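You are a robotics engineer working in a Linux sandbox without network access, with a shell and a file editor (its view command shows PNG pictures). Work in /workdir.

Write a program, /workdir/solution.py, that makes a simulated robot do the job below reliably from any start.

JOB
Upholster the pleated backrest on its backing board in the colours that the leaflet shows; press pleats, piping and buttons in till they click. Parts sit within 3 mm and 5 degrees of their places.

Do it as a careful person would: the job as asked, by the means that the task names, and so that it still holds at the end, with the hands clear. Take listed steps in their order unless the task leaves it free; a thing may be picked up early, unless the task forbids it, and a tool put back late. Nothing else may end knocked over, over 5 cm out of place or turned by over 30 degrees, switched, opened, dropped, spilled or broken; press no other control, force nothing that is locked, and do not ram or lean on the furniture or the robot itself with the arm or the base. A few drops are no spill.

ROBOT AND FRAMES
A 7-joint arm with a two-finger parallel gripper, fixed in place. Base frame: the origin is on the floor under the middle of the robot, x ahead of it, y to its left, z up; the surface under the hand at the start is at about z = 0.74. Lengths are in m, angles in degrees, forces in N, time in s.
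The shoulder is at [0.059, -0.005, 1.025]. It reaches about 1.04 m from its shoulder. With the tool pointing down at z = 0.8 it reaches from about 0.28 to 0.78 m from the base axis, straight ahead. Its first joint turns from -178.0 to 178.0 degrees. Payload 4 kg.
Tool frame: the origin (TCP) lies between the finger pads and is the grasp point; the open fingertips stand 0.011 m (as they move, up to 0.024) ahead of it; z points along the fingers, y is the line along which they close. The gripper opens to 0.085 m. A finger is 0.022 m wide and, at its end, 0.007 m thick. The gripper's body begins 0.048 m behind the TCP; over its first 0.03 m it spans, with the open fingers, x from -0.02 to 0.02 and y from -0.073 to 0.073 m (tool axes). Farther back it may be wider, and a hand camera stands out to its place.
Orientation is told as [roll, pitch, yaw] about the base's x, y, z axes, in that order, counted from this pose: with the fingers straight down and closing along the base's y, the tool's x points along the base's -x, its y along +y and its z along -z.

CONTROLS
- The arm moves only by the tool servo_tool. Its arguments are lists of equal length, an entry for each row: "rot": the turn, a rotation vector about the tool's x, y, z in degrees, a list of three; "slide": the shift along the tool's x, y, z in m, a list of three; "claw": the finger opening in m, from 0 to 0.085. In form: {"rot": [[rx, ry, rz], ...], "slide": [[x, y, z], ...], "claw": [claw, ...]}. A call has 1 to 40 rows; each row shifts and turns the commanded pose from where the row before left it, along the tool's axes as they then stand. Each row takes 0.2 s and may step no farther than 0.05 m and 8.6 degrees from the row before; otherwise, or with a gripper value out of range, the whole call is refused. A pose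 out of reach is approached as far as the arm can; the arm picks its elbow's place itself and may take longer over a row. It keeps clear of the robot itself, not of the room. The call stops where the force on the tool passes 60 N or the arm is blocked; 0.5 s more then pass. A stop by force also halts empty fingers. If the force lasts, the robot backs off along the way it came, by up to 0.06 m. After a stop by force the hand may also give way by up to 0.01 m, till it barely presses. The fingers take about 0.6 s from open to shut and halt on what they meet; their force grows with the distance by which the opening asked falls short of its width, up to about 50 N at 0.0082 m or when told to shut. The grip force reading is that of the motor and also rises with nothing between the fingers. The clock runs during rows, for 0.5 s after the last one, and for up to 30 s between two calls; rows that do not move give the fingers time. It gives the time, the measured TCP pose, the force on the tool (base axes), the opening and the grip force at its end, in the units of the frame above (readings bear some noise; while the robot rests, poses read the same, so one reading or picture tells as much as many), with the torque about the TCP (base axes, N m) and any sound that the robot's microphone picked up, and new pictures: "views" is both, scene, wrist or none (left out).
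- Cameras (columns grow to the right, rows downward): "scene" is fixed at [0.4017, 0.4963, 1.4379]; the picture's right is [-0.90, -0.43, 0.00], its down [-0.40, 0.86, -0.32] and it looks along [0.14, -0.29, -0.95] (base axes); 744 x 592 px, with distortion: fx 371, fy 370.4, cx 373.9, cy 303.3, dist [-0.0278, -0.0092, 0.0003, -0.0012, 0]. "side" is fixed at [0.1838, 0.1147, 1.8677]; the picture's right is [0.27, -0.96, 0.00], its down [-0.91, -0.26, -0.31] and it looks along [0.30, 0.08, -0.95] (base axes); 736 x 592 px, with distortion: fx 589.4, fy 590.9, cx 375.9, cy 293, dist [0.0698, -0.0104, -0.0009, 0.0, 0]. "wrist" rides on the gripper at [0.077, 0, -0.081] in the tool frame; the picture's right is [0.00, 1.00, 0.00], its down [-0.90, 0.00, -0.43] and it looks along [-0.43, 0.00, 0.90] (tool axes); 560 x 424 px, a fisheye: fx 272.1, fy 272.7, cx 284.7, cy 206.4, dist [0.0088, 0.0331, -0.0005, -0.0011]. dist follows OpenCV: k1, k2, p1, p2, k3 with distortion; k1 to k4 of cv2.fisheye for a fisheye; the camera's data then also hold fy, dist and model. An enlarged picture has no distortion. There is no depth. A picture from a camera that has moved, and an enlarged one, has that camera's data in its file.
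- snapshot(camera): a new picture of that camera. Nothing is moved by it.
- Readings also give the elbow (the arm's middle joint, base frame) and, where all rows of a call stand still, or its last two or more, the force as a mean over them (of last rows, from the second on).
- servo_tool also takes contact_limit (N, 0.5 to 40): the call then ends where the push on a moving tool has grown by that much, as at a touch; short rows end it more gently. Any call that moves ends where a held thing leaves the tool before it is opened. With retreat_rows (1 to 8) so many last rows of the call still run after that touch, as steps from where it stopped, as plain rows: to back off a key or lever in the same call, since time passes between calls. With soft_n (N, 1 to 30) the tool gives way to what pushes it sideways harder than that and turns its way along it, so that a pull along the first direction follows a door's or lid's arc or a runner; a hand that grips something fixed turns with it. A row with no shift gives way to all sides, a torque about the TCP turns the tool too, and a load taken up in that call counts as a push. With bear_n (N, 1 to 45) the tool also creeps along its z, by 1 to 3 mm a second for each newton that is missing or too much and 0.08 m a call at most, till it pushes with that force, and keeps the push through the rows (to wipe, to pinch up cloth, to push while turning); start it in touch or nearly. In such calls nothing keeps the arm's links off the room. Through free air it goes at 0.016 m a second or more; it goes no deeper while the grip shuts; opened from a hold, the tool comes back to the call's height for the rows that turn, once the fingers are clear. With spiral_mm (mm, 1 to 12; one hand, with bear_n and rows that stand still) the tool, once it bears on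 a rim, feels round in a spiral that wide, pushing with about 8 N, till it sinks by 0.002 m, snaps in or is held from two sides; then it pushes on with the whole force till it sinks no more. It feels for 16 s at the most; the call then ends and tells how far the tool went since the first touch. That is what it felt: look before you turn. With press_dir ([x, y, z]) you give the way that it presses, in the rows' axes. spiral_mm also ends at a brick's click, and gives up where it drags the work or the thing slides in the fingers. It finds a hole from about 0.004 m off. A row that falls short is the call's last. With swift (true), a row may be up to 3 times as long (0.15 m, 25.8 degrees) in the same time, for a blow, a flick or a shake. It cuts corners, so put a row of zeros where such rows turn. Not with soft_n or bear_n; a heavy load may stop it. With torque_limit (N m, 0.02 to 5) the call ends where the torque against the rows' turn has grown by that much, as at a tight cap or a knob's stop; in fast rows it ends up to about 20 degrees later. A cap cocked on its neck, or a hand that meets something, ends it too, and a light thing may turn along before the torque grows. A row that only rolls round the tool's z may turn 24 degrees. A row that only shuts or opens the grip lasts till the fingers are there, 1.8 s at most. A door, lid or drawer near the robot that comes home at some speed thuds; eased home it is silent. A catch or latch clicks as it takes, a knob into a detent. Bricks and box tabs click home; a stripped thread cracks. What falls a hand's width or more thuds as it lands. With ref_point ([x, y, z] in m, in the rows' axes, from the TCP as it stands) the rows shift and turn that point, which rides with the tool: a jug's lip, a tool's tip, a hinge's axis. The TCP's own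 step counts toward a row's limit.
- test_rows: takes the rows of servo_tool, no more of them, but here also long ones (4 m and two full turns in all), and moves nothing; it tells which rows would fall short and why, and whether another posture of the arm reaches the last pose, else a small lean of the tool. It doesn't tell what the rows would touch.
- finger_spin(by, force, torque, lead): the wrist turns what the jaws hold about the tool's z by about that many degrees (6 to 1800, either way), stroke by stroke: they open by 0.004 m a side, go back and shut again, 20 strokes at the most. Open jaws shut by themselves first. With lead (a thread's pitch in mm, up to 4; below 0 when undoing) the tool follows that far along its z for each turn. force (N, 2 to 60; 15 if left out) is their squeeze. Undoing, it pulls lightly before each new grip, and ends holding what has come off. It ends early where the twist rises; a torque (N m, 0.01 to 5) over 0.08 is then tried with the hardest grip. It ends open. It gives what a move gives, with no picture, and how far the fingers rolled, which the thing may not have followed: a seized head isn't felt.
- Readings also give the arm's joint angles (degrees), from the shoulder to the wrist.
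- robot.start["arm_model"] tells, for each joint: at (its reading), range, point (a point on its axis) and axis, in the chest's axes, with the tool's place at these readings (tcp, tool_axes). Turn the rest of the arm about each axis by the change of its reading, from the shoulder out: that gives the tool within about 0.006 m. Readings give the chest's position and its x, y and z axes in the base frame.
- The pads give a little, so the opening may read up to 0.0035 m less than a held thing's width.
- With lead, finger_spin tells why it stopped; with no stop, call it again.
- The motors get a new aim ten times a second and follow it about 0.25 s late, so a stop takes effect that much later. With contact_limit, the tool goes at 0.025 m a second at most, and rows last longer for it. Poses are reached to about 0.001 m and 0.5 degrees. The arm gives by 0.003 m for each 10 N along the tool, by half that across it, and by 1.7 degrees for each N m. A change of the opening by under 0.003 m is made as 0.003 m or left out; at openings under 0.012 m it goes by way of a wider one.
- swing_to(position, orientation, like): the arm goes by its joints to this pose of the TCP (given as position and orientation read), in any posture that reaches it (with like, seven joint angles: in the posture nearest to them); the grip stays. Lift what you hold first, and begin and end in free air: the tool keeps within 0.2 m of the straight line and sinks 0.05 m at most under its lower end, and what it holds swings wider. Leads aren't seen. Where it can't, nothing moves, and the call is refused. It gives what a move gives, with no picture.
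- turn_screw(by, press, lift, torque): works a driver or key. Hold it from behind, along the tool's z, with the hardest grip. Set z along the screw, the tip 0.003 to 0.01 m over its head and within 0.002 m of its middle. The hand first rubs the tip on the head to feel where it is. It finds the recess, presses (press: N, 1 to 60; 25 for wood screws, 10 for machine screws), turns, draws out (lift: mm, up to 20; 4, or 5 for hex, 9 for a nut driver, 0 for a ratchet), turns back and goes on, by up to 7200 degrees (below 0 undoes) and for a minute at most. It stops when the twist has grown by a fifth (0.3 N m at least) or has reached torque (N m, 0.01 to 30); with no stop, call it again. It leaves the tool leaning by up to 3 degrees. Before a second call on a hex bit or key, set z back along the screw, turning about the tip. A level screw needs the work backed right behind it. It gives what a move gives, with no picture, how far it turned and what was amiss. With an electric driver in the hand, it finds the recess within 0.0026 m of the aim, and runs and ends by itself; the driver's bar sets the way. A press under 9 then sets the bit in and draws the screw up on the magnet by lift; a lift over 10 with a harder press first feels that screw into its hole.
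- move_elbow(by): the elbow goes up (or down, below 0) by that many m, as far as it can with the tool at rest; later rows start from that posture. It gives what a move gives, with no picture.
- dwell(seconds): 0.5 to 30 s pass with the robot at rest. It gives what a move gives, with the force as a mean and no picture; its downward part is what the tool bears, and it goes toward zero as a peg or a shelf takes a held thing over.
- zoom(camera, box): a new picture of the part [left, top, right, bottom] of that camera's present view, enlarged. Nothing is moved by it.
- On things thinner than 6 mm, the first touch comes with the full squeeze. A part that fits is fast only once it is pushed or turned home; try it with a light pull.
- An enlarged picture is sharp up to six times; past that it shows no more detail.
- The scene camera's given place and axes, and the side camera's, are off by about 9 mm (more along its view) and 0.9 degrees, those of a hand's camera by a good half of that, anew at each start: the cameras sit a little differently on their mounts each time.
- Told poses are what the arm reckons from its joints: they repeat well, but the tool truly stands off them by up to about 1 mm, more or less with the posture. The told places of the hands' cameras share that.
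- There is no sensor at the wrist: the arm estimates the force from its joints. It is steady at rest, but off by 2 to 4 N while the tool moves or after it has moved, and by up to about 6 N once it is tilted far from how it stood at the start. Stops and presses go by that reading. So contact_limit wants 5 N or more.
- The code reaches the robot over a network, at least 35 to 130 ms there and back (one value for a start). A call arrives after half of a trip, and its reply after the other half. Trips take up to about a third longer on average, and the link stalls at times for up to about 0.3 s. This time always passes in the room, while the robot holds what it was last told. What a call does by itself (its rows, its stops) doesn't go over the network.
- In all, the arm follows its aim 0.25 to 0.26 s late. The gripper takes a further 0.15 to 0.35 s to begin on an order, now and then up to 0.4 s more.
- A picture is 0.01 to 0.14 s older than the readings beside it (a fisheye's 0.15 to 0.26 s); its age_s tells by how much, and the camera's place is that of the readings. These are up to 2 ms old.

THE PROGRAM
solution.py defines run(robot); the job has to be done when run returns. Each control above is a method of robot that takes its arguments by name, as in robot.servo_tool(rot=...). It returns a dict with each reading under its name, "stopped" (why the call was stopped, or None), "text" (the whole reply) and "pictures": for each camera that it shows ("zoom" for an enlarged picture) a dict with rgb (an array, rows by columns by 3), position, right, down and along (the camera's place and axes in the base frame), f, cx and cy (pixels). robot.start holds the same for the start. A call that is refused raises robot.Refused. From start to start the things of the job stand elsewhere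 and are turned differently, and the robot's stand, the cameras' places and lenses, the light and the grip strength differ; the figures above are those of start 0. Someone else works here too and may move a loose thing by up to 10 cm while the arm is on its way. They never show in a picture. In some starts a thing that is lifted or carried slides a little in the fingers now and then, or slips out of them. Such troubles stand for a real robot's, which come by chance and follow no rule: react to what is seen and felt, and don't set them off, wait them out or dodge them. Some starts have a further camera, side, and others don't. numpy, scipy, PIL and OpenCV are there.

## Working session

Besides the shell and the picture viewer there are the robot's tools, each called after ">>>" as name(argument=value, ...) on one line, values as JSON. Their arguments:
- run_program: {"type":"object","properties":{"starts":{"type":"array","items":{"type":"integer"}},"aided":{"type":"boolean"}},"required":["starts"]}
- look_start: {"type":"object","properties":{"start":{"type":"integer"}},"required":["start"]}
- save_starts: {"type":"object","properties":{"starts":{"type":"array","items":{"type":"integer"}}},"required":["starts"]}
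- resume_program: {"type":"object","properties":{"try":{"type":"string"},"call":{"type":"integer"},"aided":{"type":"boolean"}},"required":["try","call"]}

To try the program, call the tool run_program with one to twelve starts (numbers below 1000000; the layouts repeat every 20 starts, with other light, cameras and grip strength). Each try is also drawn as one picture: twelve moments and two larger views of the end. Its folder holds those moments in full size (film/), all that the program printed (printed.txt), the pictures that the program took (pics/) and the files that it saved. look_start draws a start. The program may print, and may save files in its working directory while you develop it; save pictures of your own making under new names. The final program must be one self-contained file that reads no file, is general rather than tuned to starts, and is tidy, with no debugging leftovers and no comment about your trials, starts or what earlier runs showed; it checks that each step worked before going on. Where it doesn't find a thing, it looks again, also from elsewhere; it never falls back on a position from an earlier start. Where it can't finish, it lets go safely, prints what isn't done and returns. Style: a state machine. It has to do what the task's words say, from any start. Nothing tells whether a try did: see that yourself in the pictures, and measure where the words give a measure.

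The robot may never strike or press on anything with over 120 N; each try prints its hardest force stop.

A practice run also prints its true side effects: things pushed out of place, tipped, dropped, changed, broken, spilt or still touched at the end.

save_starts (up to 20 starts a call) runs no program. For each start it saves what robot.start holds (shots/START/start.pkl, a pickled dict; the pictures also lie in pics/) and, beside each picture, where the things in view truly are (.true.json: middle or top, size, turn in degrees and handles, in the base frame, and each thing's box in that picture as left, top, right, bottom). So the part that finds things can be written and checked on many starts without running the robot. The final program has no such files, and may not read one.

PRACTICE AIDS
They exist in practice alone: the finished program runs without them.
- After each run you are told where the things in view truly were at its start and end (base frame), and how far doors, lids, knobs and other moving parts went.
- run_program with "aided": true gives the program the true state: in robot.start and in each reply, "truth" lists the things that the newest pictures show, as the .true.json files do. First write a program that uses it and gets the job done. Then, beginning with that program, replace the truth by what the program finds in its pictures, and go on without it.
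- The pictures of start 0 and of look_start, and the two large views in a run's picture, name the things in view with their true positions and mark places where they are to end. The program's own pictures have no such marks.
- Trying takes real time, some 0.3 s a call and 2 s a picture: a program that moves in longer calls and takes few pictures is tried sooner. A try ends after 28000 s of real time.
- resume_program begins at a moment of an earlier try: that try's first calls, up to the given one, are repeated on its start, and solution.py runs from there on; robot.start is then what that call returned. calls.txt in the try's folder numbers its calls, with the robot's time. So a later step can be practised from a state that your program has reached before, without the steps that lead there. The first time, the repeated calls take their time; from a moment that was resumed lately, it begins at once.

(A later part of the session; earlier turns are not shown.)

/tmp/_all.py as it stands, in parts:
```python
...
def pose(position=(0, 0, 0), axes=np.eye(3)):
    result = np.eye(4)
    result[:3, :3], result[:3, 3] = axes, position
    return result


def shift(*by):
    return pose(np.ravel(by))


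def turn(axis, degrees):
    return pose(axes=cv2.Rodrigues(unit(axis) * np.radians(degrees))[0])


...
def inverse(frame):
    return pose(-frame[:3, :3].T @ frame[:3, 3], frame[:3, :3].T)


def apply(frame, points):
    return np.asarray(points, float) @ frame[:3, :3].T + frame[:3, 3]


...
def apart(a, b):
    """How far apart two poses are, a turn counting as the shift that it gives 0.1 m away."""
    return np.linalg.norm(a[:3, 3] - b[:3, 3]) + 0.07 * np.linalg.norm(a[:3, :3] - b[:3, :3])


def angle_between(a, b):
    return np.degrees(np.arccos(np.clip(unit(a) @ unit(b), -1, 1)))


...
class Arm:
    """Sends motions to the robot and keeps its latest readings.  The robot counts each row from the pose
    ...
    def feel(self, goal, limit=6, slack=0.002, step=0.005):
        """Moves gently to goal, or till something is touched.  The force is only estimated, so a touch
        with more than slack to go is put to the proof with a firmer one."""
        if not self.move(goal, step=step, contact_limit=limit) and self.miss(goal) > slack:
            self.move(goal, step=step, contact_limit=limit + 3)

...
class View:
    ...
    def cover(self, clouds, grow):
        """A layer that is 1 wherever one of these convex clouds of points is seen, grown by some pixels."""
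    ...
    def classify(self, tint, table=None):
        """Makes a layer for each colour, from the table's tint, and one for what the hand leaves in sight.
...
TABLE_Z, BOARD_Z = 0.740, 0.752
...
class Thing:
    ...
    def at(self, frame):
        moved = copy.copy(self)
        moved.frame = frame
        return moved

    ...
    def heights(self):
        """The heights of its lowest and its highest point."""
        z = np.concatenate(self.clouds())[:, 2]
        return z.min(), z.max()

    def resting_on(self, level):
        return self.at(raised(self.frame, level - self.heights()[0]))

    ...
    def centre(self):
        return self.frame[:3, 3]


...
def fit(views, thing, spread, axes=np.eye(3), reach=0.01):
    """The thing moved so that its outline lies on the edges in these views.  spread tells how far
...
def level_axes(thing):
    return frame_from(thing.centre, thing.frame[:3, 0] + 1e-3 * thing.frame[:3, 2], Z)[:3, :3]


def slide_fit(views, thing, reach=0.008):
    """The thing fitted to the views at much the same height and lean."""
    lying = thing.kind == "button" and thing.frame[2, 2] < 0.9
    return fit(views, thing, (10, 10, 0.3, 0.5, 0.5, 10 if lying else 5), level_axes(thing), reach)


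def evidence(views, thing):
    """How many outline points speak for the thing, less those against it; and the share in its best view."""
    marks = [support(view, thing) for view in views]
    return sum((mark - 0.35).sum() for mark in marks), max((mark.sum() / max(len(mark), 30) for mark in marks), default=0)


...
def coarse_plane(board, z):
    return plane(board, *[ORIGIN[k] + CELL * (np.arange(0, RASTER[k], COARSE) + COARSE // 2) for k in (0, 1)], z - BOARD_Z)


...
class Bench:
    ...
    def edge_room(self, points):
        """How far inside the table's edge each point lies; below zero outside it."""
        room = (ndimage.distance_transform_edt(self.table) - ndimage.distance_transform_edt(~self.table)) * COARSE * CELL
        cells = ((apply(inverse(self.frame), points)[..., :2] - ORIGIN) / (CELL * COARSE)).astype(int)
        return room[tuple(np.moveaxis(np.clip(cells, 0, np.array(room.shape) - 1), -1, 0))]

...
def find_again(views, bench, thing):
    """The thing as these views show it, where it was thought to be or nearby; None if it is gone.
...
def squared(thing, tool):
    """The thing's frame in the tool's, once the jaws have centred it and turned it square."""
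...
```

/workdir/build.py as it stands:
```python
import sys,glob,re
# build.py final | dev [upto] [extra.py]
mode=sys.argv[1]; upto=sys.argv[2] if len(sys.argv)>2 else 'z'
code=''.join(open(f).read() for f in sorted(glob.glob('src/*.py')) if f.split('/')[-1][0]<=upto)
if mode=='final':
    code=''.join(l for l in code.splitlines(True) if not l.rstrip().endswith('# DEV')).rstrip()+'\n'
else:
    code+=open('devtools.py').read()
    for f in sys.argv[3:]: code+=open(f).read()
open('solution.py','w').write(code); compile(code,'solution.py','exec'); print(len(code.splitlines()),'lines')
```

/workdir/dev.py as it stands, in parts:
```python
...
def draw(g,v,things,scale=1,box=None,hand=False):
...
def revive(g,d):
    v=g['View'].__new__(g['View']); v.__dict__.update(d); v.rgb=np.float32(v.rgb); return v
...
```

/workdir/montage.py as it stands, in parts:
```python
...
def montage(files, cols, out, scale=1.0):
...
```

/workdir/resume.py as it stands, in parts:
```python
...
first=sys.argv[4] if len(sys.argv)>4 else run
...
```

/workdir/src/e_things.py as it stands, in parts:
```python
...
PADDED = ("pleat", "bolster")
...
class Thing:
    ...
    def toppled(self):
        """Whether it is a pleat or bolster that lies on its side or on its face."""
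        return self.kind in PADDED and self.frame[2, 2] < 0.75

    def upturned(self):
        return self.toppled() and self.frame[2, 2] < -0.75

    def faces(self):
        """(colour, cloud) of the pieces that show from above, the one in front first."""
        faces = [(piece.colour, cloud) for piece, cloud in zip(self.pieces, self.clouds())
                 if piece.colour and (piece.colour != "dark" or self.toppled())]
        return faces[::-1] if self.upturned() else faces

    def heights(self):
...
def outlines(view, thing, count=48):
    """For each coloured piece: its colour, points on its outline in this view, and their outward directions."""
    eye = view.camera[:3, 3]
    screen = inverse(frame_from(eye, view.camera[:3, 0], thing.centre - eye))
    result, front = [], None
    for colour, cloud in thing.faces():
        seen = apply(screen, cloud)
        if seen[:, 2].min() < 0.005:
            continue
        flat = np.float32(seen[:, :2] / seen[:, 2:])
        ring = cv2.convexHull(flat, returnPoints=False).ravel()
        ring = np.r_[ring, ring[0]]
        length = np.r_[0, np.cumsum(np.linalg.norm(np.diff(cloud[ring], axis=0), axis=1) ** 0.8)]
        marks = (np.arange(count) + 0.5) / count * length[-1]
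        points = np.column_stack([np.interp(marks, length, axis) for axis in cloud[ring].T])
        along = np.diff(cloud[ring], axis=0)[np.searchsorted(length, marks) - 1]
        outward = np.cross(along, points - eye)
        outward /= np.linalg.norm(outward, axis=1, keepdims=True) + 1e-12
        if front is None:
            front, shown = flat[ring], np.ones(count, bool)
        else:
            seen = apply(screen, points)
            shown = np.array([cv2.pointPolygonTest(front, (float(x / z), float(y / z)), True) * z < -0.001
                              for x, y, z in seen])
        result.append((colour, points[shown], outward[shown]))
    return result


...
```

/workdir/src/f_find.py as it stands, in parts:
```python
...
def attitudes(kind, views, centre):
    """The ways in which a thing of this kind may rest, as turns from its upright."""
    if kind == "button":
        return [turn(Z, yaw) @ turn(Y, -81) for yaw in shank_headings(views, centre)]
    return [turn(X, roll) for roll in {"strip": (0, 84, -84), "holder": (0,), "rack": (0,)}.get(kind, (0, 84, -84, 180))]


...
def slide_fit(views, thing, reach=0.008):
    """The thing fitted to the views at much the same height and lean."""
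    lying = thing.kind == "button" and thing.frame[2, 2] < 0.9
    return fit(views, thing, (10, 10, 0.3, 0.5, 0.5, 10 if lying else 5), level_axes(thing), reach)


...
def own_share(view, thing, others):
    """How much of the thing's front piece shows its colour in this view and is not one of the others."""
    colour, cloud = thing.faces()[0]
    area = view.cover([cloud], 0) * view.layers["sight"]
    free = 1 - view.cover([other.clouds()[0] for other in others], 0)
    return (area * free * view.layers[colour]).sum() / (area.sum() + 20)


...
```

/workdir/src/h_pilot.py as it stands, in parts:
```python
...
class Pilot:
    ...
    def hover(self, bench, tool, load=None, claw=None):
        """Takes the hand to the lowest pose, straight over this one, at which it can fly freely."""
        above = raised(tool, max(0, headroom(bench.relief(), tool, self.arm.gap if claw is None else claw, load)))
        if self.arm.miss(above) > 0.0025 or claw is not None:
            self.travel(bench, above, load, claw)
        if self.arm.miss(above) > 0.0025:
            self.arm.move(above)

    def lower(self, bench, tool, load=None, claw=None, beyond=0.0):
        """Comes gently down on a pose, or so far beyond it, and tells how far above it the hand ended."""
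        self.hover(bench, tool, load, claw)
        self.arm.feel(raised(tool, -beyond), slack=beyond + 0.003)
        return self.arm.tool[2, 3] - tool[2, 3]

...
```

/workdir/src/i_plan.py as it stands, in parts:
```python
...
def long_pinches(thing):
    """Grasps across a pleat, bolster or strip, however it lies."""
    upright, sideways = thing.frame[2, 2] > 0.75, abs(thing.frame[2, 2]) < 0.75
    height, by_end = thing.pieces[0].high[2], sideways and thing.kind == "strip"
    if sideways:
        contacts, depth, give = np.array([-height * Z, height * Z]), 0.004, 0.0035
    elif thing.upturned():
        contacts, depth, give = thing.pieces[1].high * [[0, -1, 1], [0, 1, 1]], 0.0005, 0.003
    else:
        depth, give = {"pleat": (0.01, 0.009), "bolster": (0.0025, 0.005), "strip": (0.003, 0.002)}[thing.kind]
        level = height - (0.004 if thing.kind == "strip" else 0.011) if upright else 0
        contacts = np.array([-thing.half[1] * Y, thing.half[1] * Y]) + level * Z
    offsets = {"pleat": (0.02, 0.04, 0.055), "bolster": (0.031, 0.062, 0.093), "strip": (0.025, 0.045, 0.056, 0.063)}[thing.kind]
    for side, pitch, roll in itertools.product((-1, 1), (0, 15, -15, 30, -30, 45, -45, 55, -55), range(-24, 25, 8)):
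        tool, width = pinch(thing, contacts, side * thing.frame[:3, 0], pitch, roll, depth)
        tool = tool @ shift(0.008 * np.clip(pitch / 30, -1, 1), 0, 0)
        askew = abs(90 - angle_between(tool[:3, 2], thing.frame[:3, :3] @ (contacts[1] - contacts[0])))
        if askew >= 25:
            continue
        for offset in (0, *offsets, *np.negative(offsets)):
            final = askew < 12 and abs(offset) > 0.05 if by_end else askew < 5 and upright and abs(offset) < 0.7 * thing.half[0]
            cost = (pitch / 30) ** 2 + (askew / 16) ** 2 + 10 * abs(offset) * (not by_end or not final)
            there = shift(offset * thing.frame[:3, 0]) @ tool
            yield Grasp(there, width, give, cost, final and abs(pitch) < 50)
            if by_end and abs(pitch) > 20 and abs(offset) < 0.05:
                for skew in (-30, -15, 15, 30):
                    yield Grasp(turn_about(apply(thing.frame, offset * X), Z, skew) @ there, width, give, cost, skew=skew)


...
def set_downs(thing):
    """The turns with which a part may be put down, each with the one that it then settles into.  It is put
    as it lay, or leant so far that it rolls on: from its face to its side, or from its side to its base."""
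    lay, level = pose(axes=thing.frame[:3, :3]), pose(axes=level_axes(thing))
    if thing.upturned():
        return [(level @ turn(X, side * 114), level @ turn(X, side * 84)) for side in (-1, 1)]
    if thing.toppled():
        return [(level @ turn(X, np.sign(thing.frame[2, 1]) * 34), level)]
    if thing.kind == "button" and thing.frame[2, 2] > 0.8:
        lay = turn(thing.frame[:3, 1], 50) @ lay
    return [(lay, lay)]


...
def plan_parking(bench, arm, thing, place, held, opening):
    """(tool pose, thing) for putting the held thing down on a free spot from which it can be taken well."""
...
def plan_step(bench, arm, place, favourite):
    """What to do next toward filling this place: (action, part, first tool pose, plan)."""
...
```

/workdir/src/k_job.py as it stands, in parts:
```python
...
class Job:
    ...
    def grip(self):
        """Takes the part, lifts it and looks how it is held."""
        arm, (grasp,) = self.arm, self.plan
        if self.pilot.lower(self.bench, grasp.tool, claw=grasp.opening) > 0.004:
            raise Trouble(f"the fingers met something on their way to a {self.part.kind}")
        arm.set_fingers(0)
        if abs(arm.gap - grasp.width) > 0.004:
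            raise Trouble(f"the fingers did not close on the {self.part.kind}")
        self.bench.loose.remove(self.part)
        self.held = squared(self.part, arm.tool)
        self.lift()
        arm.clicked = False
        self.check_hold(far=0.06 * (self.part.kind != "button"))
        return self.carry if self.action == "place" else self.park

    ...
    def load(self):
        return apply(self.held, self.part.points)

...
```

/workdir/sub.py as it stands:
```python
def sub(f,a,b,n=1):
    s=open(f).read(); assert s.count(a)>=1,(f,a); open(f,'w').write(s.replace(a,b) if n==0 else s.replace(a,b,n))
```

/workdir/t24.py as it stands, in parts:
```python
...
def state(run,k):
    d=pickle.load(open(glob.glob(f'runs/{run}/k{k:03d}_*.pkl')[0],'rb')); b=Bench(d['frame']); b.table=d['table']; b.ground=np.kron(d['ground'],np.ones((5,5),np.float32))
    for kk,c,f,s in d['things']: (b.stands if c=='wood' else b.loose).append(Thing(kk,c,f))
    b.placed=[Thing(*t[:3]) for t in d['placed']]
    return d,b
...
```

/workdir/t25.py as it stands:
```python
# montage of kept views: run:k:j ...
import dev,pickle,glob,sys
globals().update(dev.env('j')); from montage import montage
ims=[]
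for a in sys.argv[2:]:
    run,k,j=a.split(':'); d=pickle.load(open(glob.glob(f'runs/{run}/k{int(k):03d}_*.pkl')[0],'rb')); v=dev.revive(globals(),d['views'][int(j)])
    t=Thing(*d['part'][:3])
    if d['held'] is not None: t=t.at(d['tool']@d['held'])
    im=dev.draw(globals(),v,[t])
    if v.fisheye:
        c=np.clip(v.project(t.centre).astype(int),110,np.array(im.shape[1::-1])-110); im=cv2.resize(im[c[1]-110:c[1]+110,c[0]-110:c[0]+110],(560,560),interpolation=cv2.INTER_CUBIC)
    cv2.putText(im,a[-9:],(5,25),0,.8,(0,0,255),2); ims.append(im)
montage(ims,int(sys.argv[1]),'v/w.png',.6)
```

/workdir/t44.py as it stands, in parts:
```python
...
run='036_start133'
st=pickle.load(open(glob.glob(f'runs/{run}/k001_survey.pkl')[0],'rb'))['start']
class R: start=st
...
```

View /workdir/v/w.png

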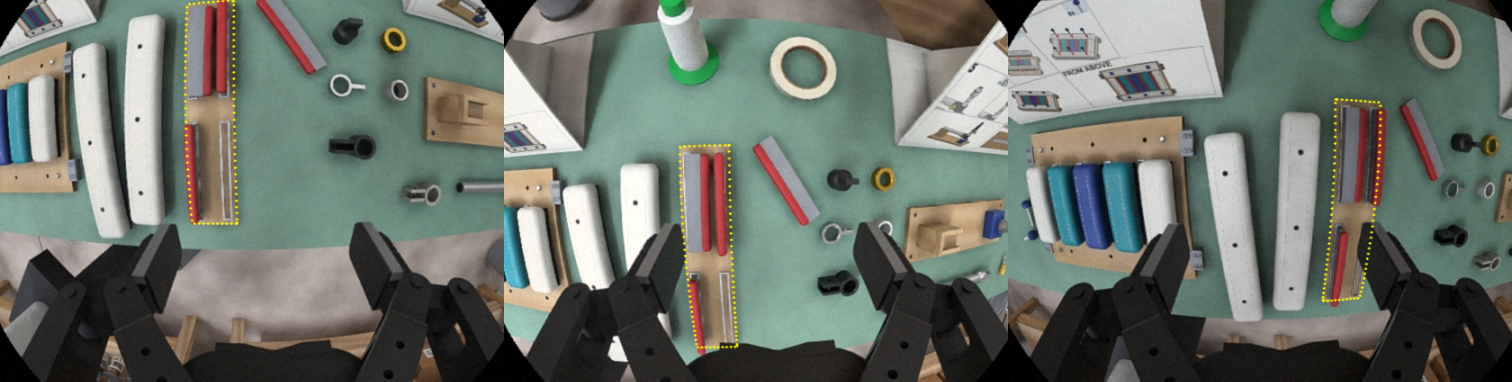

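```bash
cd /workdir && export OMP_NUM_THREADS=1; R=037_start140; python3 t25.py 4 $R:59:0 $R:59:1 $R:60:0 $R:61:0 $R:61:1 $R:63:0 $R:63:1 $R:64:0 $R:65:0 $R:65:1 $R:67:0 $R:67:1
```

```text
(no output)
```

View /workdir/v/w.png

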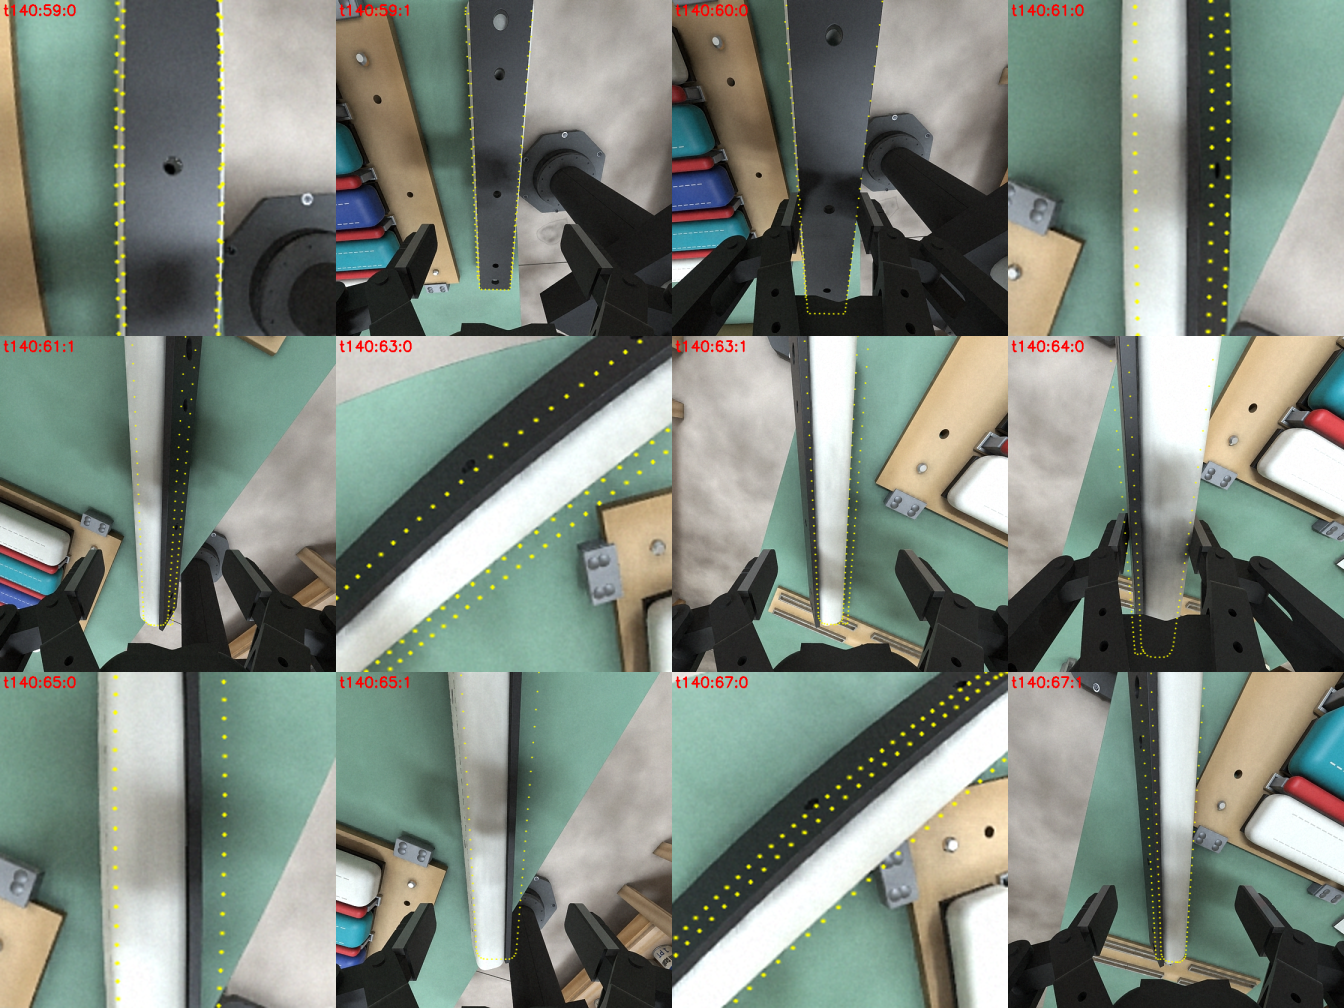

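```bash
cd /workdir && export OMP_NUM_THREADS=1; cat > t47.py <<'E'
# roll scan for toppled padded parts in kept looks: run k...
import sys
from t24 import *
np.set_printoptions(precision=1,suppress=True,linewidth=200)
ims=[]
for a in sys.argv[1:]:
    run,k=a.split(':'); d,b=state(run,int(k)); V=[dev.revive(globals(),v) for v in d['views']]; pts=coarse_plane(b.frame,.74)[b.table]
    for v in V: v.classify(d['tint'],pts)
    p=Thing(*d['part'][:3]); L=level_axes(p); out=[]
    for roll in range(-170,181,10):
        g=p.at(pose(p.centre,L)@turn(X,roll)).resting_on(TABLE_Z); f=slide_fit(V,g,0.012)
        f=fit(V,f,(10,10,3,8,2,5),level_axes(f),0.004)
        out.append((evidence(V,f)[0],roll,f))
    out.sort(key=lambda o:-o[0])
    print(a,[(round(e),r,round(angle_between(f.frame[:3,2],Z)),round((f.heights()[0]-TABLE_Z)*1000,1),round(f.centre[2],4)) for e,r,f in out[:5]],evidence(V,out[0][2])[1].round(2))
    ims.append(dev.draw(globals(),V[1],[out[0][2]]))
montage(ims,4,'v/w.png',.7)
E
R=037_start140; python3 t47.py $R:61 $R:63 $R:65 $R:67 $R:69 $R:70 $R:72 $R:80; grep -hE "^refit (pleat|bolster)" runs/0[23]*/log.txt | python3 -c "
import sys,re,numpy as np
for l in sys.stdin:
    m=re.match(r'refit (\w+) \[.*?\] up \[(.*?)\] z (\S+) (.*)',l)
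    if m:
        u=eval(m[2]); e=eval(m[4])
        if u[2]<0.97 or max(x[1] for x in e)<0.7: print(m[1],round(np.degrees(np.arccos(np.clip(u[2],-1,1)))),m[3],[round(x[1],2) for x in e])
" | sort | tr '\n' ';'
```

```text
037_start140:61 [(15, 110, 113, np.float64(-2.6), np.float64(0.7663)), (14, 130, 117, np.float64(-3.1), np.float64(0.765)), (12, 120, 116, np.float64(-3.0), np.float64(0.7654)), (10, -10, 9, np.float64(0.1), np.float64(0.7635)), (10, 160, 161, np.float64(0.8), np.float64(0.766))] 0.54
037_start140:63 [(25, 120, 114, np.float64(-1.8), np.float64(0.7665)), (25, 110, 114, np.float64(-1.6), np.float64(0.7667)), (24, 100, 113, np.float64(-1.8), np.float64(0.7667)), (23, 130, 115, np.float64(-1.8), np.float64(0.7664)), (13, -20, 28, np.float64(2.5), np.float64(0.7703))] 0.61
037_start140:65 [(53, 90, 75, np.float64(0.6), np.float64(0.7663)), (53, 60, 75, np.float64(0.9), np.float64(0.7668)), (53, 70, 75, np.float64(0.4), np.float64(0.7663)), (53, 80, 75, np.float64(-0.1), np.float64(0.7659)), (35, 110, 101, np.float64(-0.5), np.float64(0.7666))] 0.85
037_start140:67 [(26, 110, 112, np.float64(-1.3), np.float64(0.7665)), (26, 100, 111, np.float64(-1.2), np.float64(0.7665)), (25, 120, 113, np.float64(-1.2), np.float64(0.7664)), (23, 130, 114, np.float64(-1.4), np.float64(0.7663)), (10, 150, 151, np.float64(2.1), np.float64(0.7686))] 0.63
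037_start140:69 [(12, 70, 72, np.float64(0.1), np.float64(0.767)), (12, 60, 64, np.float64(0.9), np.float64(0.7688)), (11, -10, 6, np.float64(1.0), np.float64(0.7636)), (11, 10, 10, np.float64(-0.0), np.float64(0.7633)), (11, 50, 60, np.float64(0.9), np.float64(0.7698))] 0.47
037_start140:70 [(19, 110, 112, np.float64(-2.1), np.float64(0.7665)), (18, 100, 111, np.float64(-2.3), np.float64(0.7665)), (14, 60, 64, np.float64(-2.5), np.float64(0.7675)), (11, 70, 71, np.float64(-0.6), np.float64(0.7667)), (11, -10, 7, np.float64(1.3), np.float64(0.7653))] 0.51
037_start140:72 [(-23, 40, 40, np.float64(-0.0), np.float64(0.7688)), (-23, 20, 20, np.float64(-0.0), np.float64(0.7661)), (-23, -20, 20, np.float64(0.1), np.float64(0.7661)), (-24, -40, 40, np.float64(-0.0), np.float64(0.7688)), (-24, -10, 10, np.float64(-0.0), np.float64(0.7633))] 0.05
037_start140:80 [(57, 150, 140, np.float64(-2.3), np.float64(0.7655)), (56, 140, 140, np.float64(-1.6), np.float64(0.7659)), (26, 170, 157, np.float64(0.2), np.float64(0.7661)), (25, 160, 155, np.float64(-0.5), np.float64(0.7658)), (24, 50, 50, np.float64(-0.7), np.float64(0.7693))] 0.91
bolster 0 0.7599 [0.0, 0.03];bolster 0 0.76 [0.0, 0.0];bolster 0 0.76 [0.07, 0.03];bolster 0 0.76 [0.37, 0.51];bolster 0 0.76 [0.38, 0.42];bolster 0 0.76 [0.43, 0.45];bolster 0 0.76 [0.47, 0.47];bolster 0 0.76 [0.47, 0.47];bolster 0 0.76 [0.49, 0.45];bolster 106 0.7653 [0.97, 0.39];bolster 180 0.7599 [0.93, 1.0];bolster 180 0.76 [0.92, 0.93];bolster 180 0.76 [0.92, 0.99];bolster 180 0.76 [0.99, 0.99];bolster 75 0.7662 [0.85, 0.85];bolster 84 0.7652 [0.24, 0.28];bolster 84 0.7652 [0.28, 0.34];bolster 84 0.7652 [0.3, 0.5];bolster 84 0.7652 [0.45, 0.44];bolster 94 0.7504 [0.65, 0.68];pleat 0 0.758 [0.0, 0.0];pleat 0 0.758 [0.0, 0.0];pleat 0 0.758 [0.0, 0.13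];pleat 0 0.758 [0.01, 0.23];pleat 0 0.7581 [0.16, 0.47];pleat 0 0.7581 [0.36, 0.39];pleat 0 0.7581 [0.42, 0.59];pleat 177 0.7589 [0.22, 0.25];
```

View /workdir/v/w.png

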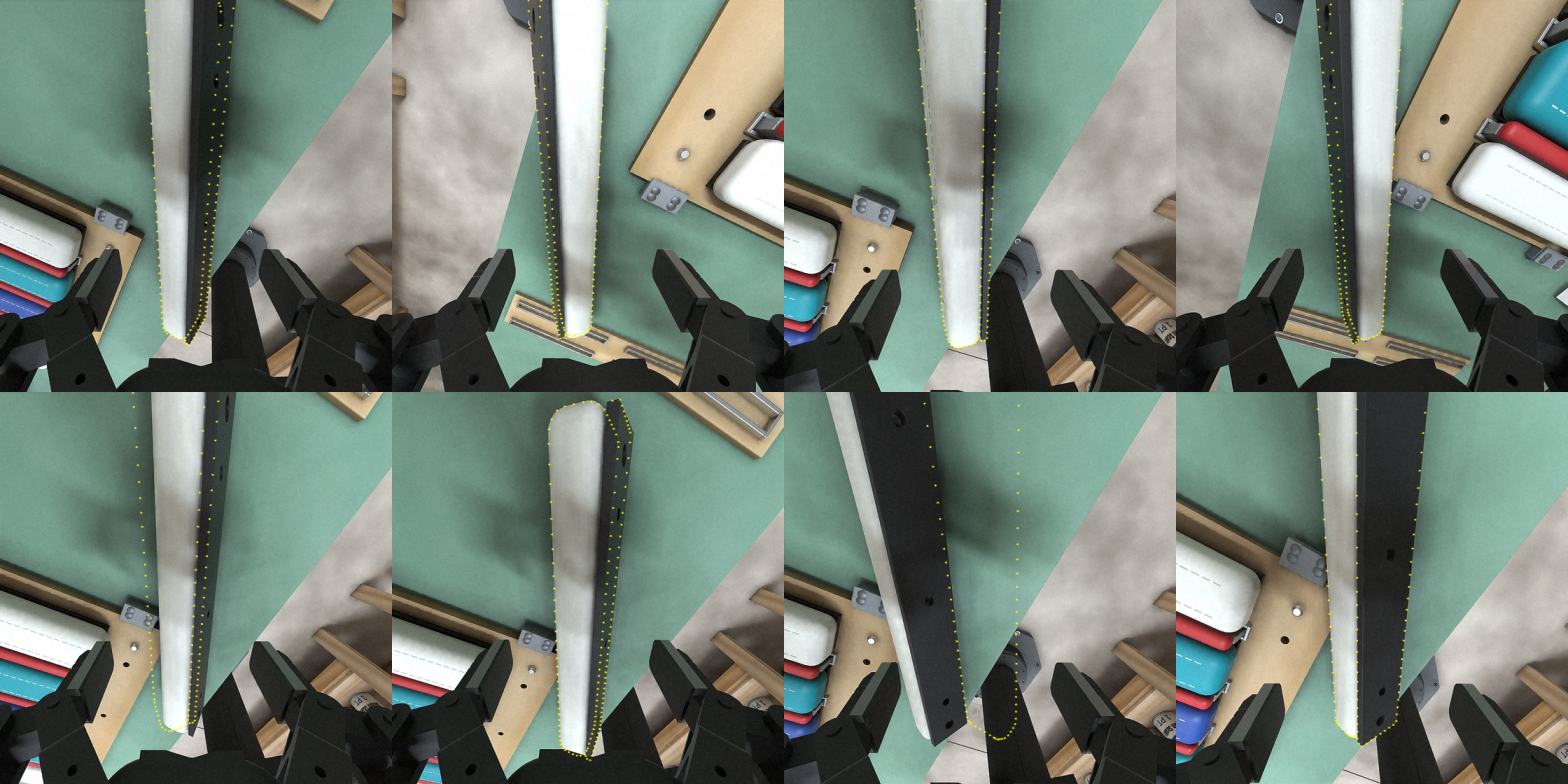

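```bash
cd /workdir && export OMP_NUM_THREADS=1; grep -n "faces()\|upturned()\|toppled()" src/*.py dev.py | cut -c1-170; cat resume.py; python3 - <<'E'
from sub import sub
sub('src/e_things.py','''    def faces(self):
        """(colour, cloud) of the pieces that show from above, the one in front first."""
''','''    def faces(self, eye):
        """(colour, cloud) of the pieces that show from this eye above it, the one in front first."""
''')
sub('src/e_things.py','''        return faces[::-1] if self.upturned() else faces
''','''        underside = self.toppled() and apply(inverse(self.frame), eye)[2] < self.pieces[1].high[2]
        return faces[::-1] if underside else faces
''')
sub('src/e_things.py','''in thing.faces():''','''in thing.faces(eye):''')
sub('src/f_find.py','''    """How much of the thing's front piece shows its colour in this view and is not one of the others."""
    colour, cloud = thing.faces()[0]
    area = view.cover([cloud], 0) * view.layers["sight"]
    free = 1 - view.cover([other.clouds()[0] for other in others], 0)
    return (area * free * view.layers[colour]).sum() / (area.sum() + 20)
''','''    """How much of the thing shows its colours in this view and is not one of the others."""
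    colours, clouds = zip(*thing.faces(view.camera[:3, 3])[:1 + thing.toppled()])
    area = view.cover(clouds, 0) * view.layers["sight"]
    free = 1 - view.cover([other.clouds()[0] for other in others], 0)
    return (area * free * np.max([view.layers[colour] for colour in colours], 0)).sum() / (area.sum() + 20)
''')
sub('src/f_find.py','''    return [turn(X, roll) for roll in {"strip": (0, 84, -84), "holder": (0,), "rack": (0,)}.get(kind, (0, 84, -84, 180))]
''','''    rolls = (0, 78, -78, 110, -110, 142, -142, 180) if kind in PADDED else (0, 84, -84) if kind == "strip" else (0,)
    return [turn(X, roll) for roll in rolls]
''')
sub('src/f_find.py','''    """The thing fitted to the views at much the same height and lean."""
    lying = thing.kind == "button" and thing.frame[2, 2] < 0.9
    return fit(views, thing, (10, 10, 0.3, 0.5, 0.5, 10 if lying else 5), level_axes(thing), reach)
''','''    """The thing fitted to the views at much the same height and lean; a toppled one may roll a little."""
    lying = thing.kind == "button" and thing.frame[2, 2] < 0.9
    height, roll = (1, 5) if thing.toppled() else (0.3, 0.5)
    return fit(views, thing, (10, 10, height, roll, 0.5, 10 if lying else 5), level_axes(thing), reach)
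''')
E
R=037_start140; python3 t47.py $R:59 $R:61 $R:63 $R:65 $R:67 $R:69 $R:70 $R:80
```

```text
src/e_things.py:72:        return self.toppled() and self.frame[2, 2] < -0.75
src/e_things.py:77:                 if piece.colour and (piece.colour != "dark" or self.toppled())]
src/e_things.py:78:        return faces[::-1] if self.upturned() else faces
src/e_things.py:106:    for colour, cloud in thing.faces():
src/f_find.py:129:    colour, cloud = thing.faces()[0]
src/f_find.py:139:    same = [thing for thing in bench.things() if thing.colour == colour or thing.kind == "leaflet" or thing.toppled()]
src/i_plan.py:48:    elif thing.upturned():
src/i_plan.py:258:    if thing.upturned():
src/i_plan.py:260:    if thing.toppled():
src/i_plan.py:269:    return -0.045 * tool[:3, 2] if thing.toppled() else 0.03 * Z
src/i_plan.py:284:            plan = plan_taking(relief, arm, parked) if parked.toppled() else plan_placing(relief, arm, parked, place)
src/k_job.py:188:        if part and part.kind == "bolster" and not part.toppled():
src/k_job.py:206:        opening = self.arm.gap + (0.006 if self.part.toppled() else 0.012)
# resume.py RUN K [extra.py | state]: solution.py that restores the job from kept state K
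import sys,glob,pickle,base64,zlib,os,subprocess
run,k,extra=sys.argv[1:4]; subprocess.run(['python3','build.py','dev'],stdout=subprocess.DEVNULL)
d=pickle.load(open(glob.glob(f'runs/{run}/k{int(k):03d}_*.pkl')[0],'rb')); d.pop('views')
first=sys.argv[4] if len(sys.argv)>4 else run
st=pickle.load(open(glob.glob(f'runs/{first}/k001_survey.pkl')[0],'rb'))['start']; st=dict(st,pictures={'wrist':dict(st['pictures']['wrist'],rgb=st['pictures']['wrist']['rgb']*0)})
blob=base64.b64encode(zlib.compress(pickle.dumps((d,st)))).decode()
code=f'''
def restore(robot):
    import base64,zlib
    d,st=_pk.loads(zlib.decompress(base64.b64decode("{blob}")))
    for key in ('arm_model','chest position','pictures'): robot.start[key]=st[key]
    if 'position' not in robot.start: robot.start.update({{k:v for k,v in robot.dwell(seconds=0.5).items() if k!='pictures'}})
    job=Job(robot); b=job.bench=Bench(d['frame']); b.table=d['table']; b.ground=np.kron(d['ground'],np.ones((5,5),np.float32))
    def T(x):
        t=Thing(*x[:3]); t.share=x[3]; return t
    for x in d['things']: (b.stands if x[1]=='wood' else b.loose).append(T(x))
    b.placed=[T(x) for x in d['placed']]; job.todo=[T(x) for x in d['todo']] if d['todo'] else None
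    job.pilot.mount,job.pilot.tint,job.pilot.table=d['mount'],d['tint'],coarse_plane(b.frame,TABLE_Z)[b.table]
    job.arm.claw=0 if job.arm.gap<0.002 else job.arm.gap; job.part=d['part'] and T(d['part'])
    return job
'''
code+=open(extra).read() if extra.endswith('.py') else f'def run(robot):\n    job=restore(robot); job.locate=job.{extra}; job.run()\n'
open('solution.py','a').write(code); compile(open('solution.py').read(),'s','exec')
037_start140:59 [(84, 180, 180, np.float64(-0.6), np.float64(0.7595)), (84, -160, 180, np.float64(-0.1), np.float64(0.7601)), (84, 160, 180, np.float64(-0.1), np.float64(0.7601)), (84, 150, 180, np.float64(0.2), np.float64(0.7604)), (84, 170, 180, np.float64(-0.4), np.float64(0.7598))] 0.93
037_start140:61 [(44, 110, 114, np.float64(-3.1), np.float64(0.7659)), (44, 140, 114, np.float64(-3.0), np.float64(0.7659)), (43, 100, 114, np.float64(-3.5), np.float64(0.7656)), (43, 120, 114, np.float64(-2.8), np.float64(0.7658)), (43, 130, 114, np.float64(-2.7), np.float64(0.7659))] 0.83
037_start140:63 [(54, 50, 114, np.float64(-1.6), np.float64(0.7661)), (54, 60, 115, np.float64(-1.8), np.float64(0.7658)), (54, 70, 115, np.float64(-2.0), np.float64(0.7656)), (54, 120, 115, np.float64(-1.9), np.float64(0.7656)), (54, 110, 115, np.float64(-2.0), np.float64(0.7656))] 0.91
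037_start140:65 [(53, 70, 75, np.float64(0.6), np.float64(0.7665)), (53, 50, 75, np.float64(1.6), np.float64(0.7674)), (53, 60, 75, np.float64(1.3), np.float64(0.7672)), (52, 80, 74, np.float64(-0.3), np.float64(0.7658)), (52, 90, 74, np.float64(-0.2), np.float64(0.7659))] 0.85
037_start140:67 [(54, 90, 114, np.float64(-1.9), np.float64(0.7656)), (53, 80, 113, np.float64(-1.8), np.float64(0.7657)), (53, 100, 114, np.float64(-1.8), np.float64(0.7658)), (53, 70, 113, np.float64(-1.7), np.float64(0.7658)), (53, 120, 114, np.float64(-1.8), np.float64(0.7658))] 0.96
037_start140:69 [(43, 120, 114, np.float64(-5.0), np.float64(0.7646)), (42, 110, 114, np.float64(-5.0), np.float64(0.7645)), (41, 130, 114, np.float64(-3.8), np.float64(0.7652)), (41, 140, 114, np.float64(-4.0), np.float64(0.7651)), (30, 90, 104, np.float64(-9.3), np.float64(0.7584))] 0.74
037_start140:70 [(45, 110, 114, np.float64(-3.0), np.float64(0.7659)), (44, 140, 114, np.float64(-2.9), np.float64(0.7659)), (44, 130, 114, np.float64(-2.8), np.float64(0.766)), (44, 120, 114, np.float64(-3.0), np.float64(0.7659)), (14, 60, 64, np.float64(-2.8), np.float64(0.7674))] 0.75
037_start140:80 [(58, -170, 140, np.float64(-2.6), np.float64(0.7648)), (58, 180, 140, np.float64(-3.8), np.float64(0.764)), (57, 150, 140, np.float64(-2.3), np.float64(0.7656)), (57, 160, 140, np.float64(-2.6), np.float64(0.7653)), (57, 170, 140, np.float64(-3.1), np.float64(0.7648))] 0.91
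```

```bash
cd /workdir && export OMP_NUM_THREADS=1; python3 - <<'E'
from sub import sub
sub('src/h_pilot.py','''    def lower(self, bench, tool, load=None, claw=None, beyond=0.0):
        """Comes gently down on a pose, or so far beyond it, and tells how far above it the hand ended."""
        self.hover(bench, tool, load, claw)
''','''    def lower(self, bench, tool, load=None, claw=None, beyond=0.0, run_in=0.0):
        """Comes gently down on a pose, or so far beyond it, the last run_in along the fingers.  Tells how
        far above the pose the hand ended."""
        self.hover(bench, tool @ shift(0, 0, -run_in), load, claw)
        if run_in:
            self.arm.feel(tool @ shift(0, 0, -run_in))
''')
sub('src/k_job.py','''        if self.pilot.lower(self.bench, grasp.tool, claw=grasp.opening) > 0.004:
''','''        aslant = self.part.kind in PADDED and abs(grasp.tool[2, 1]) > 0.1
        if self.pilot.lower(self.bench, grasp.tool, claw=grasp.opening, run_in=0.028 * aslant) > 0.004:
''')
sub('src/i_plan.py','''    for side, pitch, roll in itertools.product((-1, 1), (0, 15, -15, 30, -30, 45, -45, 55, -55), range(-24, 25, 8)):
''','''    rolls = range(-48, 49, 6) if thing.toppled() else range(-24, 25, 8)
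    for side, pitch, roll in itertools.product((-1, 1), (0, 15, -15, 30, -30, 45, -45, 55, -55), rolls):
''')
sub('src/i_plan.py','''        if askew >= 25:
''','''        if askew >= (10 if thing.toppled() else 25):
''')
sub('src/i_plan.py','''        return [(level @ turn(X, side * 114), level @ turn(X, side * 84)) for side in (-1, 1)]
''','''        return [(level @ turn(X, side * 114),) * 2 for side in (-1, 1)]
''')
sub('src/i_plan.py','''    as it lay, or leant so far that it rolls on: from its face to its side, or from its side to its base."""''','''    as it lay; a toppled one is turned from its face to its shoulder, or leant so far that it rolls to its base."""''')
E
cat > t48.py <<'E'
# look + plan + parking for toppled parts in kept looks
import sys,time
from t24 import *
np.set_printoptions(precision=3,suppress=True,linewidth=200)
for a in sys.argv[1:]:
    run,k=a.split(':'); d,b=state(run,int(k)); V=[dev.revive(globals(),v) for v in d['views']]; pts=coarse_plane(b.frame,.74)[b.table]
    class R: start=pickle.load(open(glob.glob(f'runs/{run}/k001_survey.pkl')[0],'rb'))['start']
    arm=Arm(R)
    for v in V: v.classify(d['tint'],pts)
    p=Thing(*d['part'][:3]); b.loose=[t for t in b.loose if apart(t.frame,p.frame)>1e-6]; t0=time.time()
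    part,sure=find_again(V,b,p); t1=time.time()
    if part is None: print(a,'gone'); continue
    b.loose.append(part); place=Thing(*d['todo'][0][:3])
    act,pt,tool,plan=plan_step(b,arm,place,part); g=plan[0]; t2=time.time()
    print(a,sure,'roll',round(angle_between(part.frame[:3,2],Z)),act,'tool roll',np.degrees(np.arcsin(tool[2,1])).round(),'tilt',angle_between(tool[:3,2],-Z).round(),round(g.cost,2),g.width.round(4),round(g.opening,4),round(t1-t0),round(t2-t1))
    b.loose.remove(part); held=squared(part,tool); pk=plan_parking(b,arm,part,place,held,g.width+.006)
    print('   park',pk and (pk[1].centre,angle_between(pk[0][:3,2],-Z).round(),'drop',(part.at(pk[0]@held).heights()[0]-TABLE_Z).round(4),'edge',b.edge_room(pk[1].centre).round(3)),round(time.time()-t2))
E
R=037_start140; python3 t48.py $R:59 $R:61 $R:63 $R:65 $R:67 $R:69 $R:72 $R:80 2>&1 | grep -v "^refit\|^options"
```

```text
037_start140:59 True roll 180 park tool roll 0.0 tilt 0.0 0.0 0.042 0.056 0 0
   park (array([0.367, 0.403, 0.767]), np.float64(66.0), 'drop', np.float64(0.0089), 'edge', np.float64(0.2)) 1
037_start140:61 True roll 114 park tool roll 24.0 tilt 24.0 0.0 0.04 0.054 1 0
   park (array([ 0.615, -0.075,  0.76 ]), np.float64(56.0), 'drop', np.float64(0.0), 'edge', np.float64(0.07)) 1
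037_start140:63 True roll 114 park tool roll 24.0 tilt 24.0 0.0 0.04 0.054 1 0
   park (array([ 0.615, -0.075,  0.76 ]), np.float64(56.0), 'drop', np.float64(0.0), 'edge', np.float64(0.07)) 1
037_start140:65 True roll 74 park tool roll -18.0 tilt 18.0 0.02 0.04 0.054 1 0
   park (array([ 0.615, -0.075,  0.76 ]), np.float64(56.0), 'drop', np.float64(0.0002), 'edge', np.float64(0.07)) 0
037_start140:67 True roll 112 park tool roll 24.0 tilt 24.0 0.32 0.04 0.054 1 0
   park (array([ 0.615, -0.075,  0.76 ]), np.float64(56.0), 'drop', np.float64(0.0001), 'edge', np.float64(0.07)) 1
037_start140:69 True roll 103 park tool roll 12.0 tilt 12.0 0.32 0.04 0.054 1 0
   park (array([ 0.615, -0.075,  0.76 ]), np.float64(56.0), 'drop', np.float64(0.0002), 'edge', np.float64(0.07)) 1
037_start140:72 False roll 141 park tool roll -42.0 tilt 42.0 0.03 0.042 0.056 2 0
   park (array([ 0.616, -0.071,  0.767]), np.float64(66.0), 'drop', np.float64(0.0006), 'edge', np.float64(0.075)) 0
037_start140:80 True roll 140 park tool roll -42.0 tilt 42.0 0.02 0.042 0.056 1 0
   park (array([ 0.616, -0.071,  0.767]), np.float64(66.0), 'drop', np.float64(0.0005), 'edge', np.float64(0.075)) 0
```

```bash
cd /workdir && grep -n "101[3-9]\.\|1099\.\|1386\.\|138[7-9]\." runs/037_start140/calls.txt | cut -c1-120; python3 resume.py 037_start140 58 survey
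```

```text
454:454 1013.3 s servo_tool
455:455 1014.5 s servo_tool
456:456 1015.3 s servo_tool
457:457 1018.8 s servo_tool
458:458 1018.9 s snapshot
495:495 1099.0 s servo_tool
616:616 1386.5 s servo_tool
617:617 1386.6 s zoom
```

>>> resume_program(try="037_start140", call=456)

```text
start 140: the program ran to its end; ended at 1695 s after 332 calls; force stops 0; side effects: none; picture: runs/038_start140/film.png
truly, at the start (base frame, m): vinyl bolster middle [0.716, -0.005, 0.76], turned -44.0 degrees; vinyl bolster middle [0.788, -0.038, 0.76], turned -45.0 degrees; vinyl pleat middle [0.325, 0.224, 0.758], turned -143.0 degrees; vinyl pleat middle [0.406, 0.471, 0.758], turned -45.0 degrees; vinyl pleat middle [0.206, 0.375, 0.758], turned -49.0 degrees; vinyl pleat middle [0.428, 0.362, 0.758], turned -46.0 degrees; vinyl pleat middle [0.282, 0.347, 0.758], turned -45.0 degrees; tufting button middle [0.456, 0.334, 0.747], turned 148.0 degrees; tufting button middle [0.206, 0.47, 0.747], turned 173.0 degrees; tufting button middle [0.271, 0.578, 0.744], turned -156.0 degrees; tufting button middle [0.243, 0.51, 0.747], turned 124.0 degrees; tufting button middle [0.375, 0.635, 0.748], turned 152.0 degrees; tufting button middle [0.426, 0.558, 0.747], turned -24.0 degrees; piping strip middle [0.861, -0.251, 0.746], turned 127.0 degrees; piping strip middle [0.829, -0.065, 0.749], turned 135.0 degrees; piping strip middle [0.809, -0.181, 0.762], turned -45.0 degrees
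truly, at the end (base frame, m): vinyl bolster middle [0.645, 0.263, 0.772], turned -135.0 degrees; vinyl bolster middle [0.507, 0.125, 0.772], turned -135.0 degrees; vinyl pleat middle [0.664, 0.107, 0.77], turned 135.0 degrees; vinyl pleat middle [0.532, 0.238, 0.77], turned -45.0 degrees; vinyl pleat middle [0.576, 0.194, 0.77], turned -45.0 degrees; vinyl pleat middle [0.62, 0.151, 0.77], turned -45.0 degrees; vinyl pleat middle [0.489, 0.282, 0.77], turned -45.0 degrees; tufting button middle [0.578, 0.054, 0.774], turned -139.0 degrees; tufting button middle [0.575, 0.334, 0.774], turned 151.0 degrees; tufting button middle [0.716, 0.193, 0.774], turned 179.0 degrees; tufting button middle [0.646, 0.264, 0.774], turned 141.0 degrees; tufting button middle [0.507, 0.125, 0.774], turned 91.0 degrees; tufting button middle [0.436, 0.196, 0.774], turned 114.0 degrees; piping strip middle [0.642, 0.129, 0.769], turned 135.0 degrees; piping strip middle [0.554, 0.216, 0.769], turned -45.0 degrees; piping strip middle [0.511, 0.26, 0.769], turned -45.0 degrees
The backrest is done.
```

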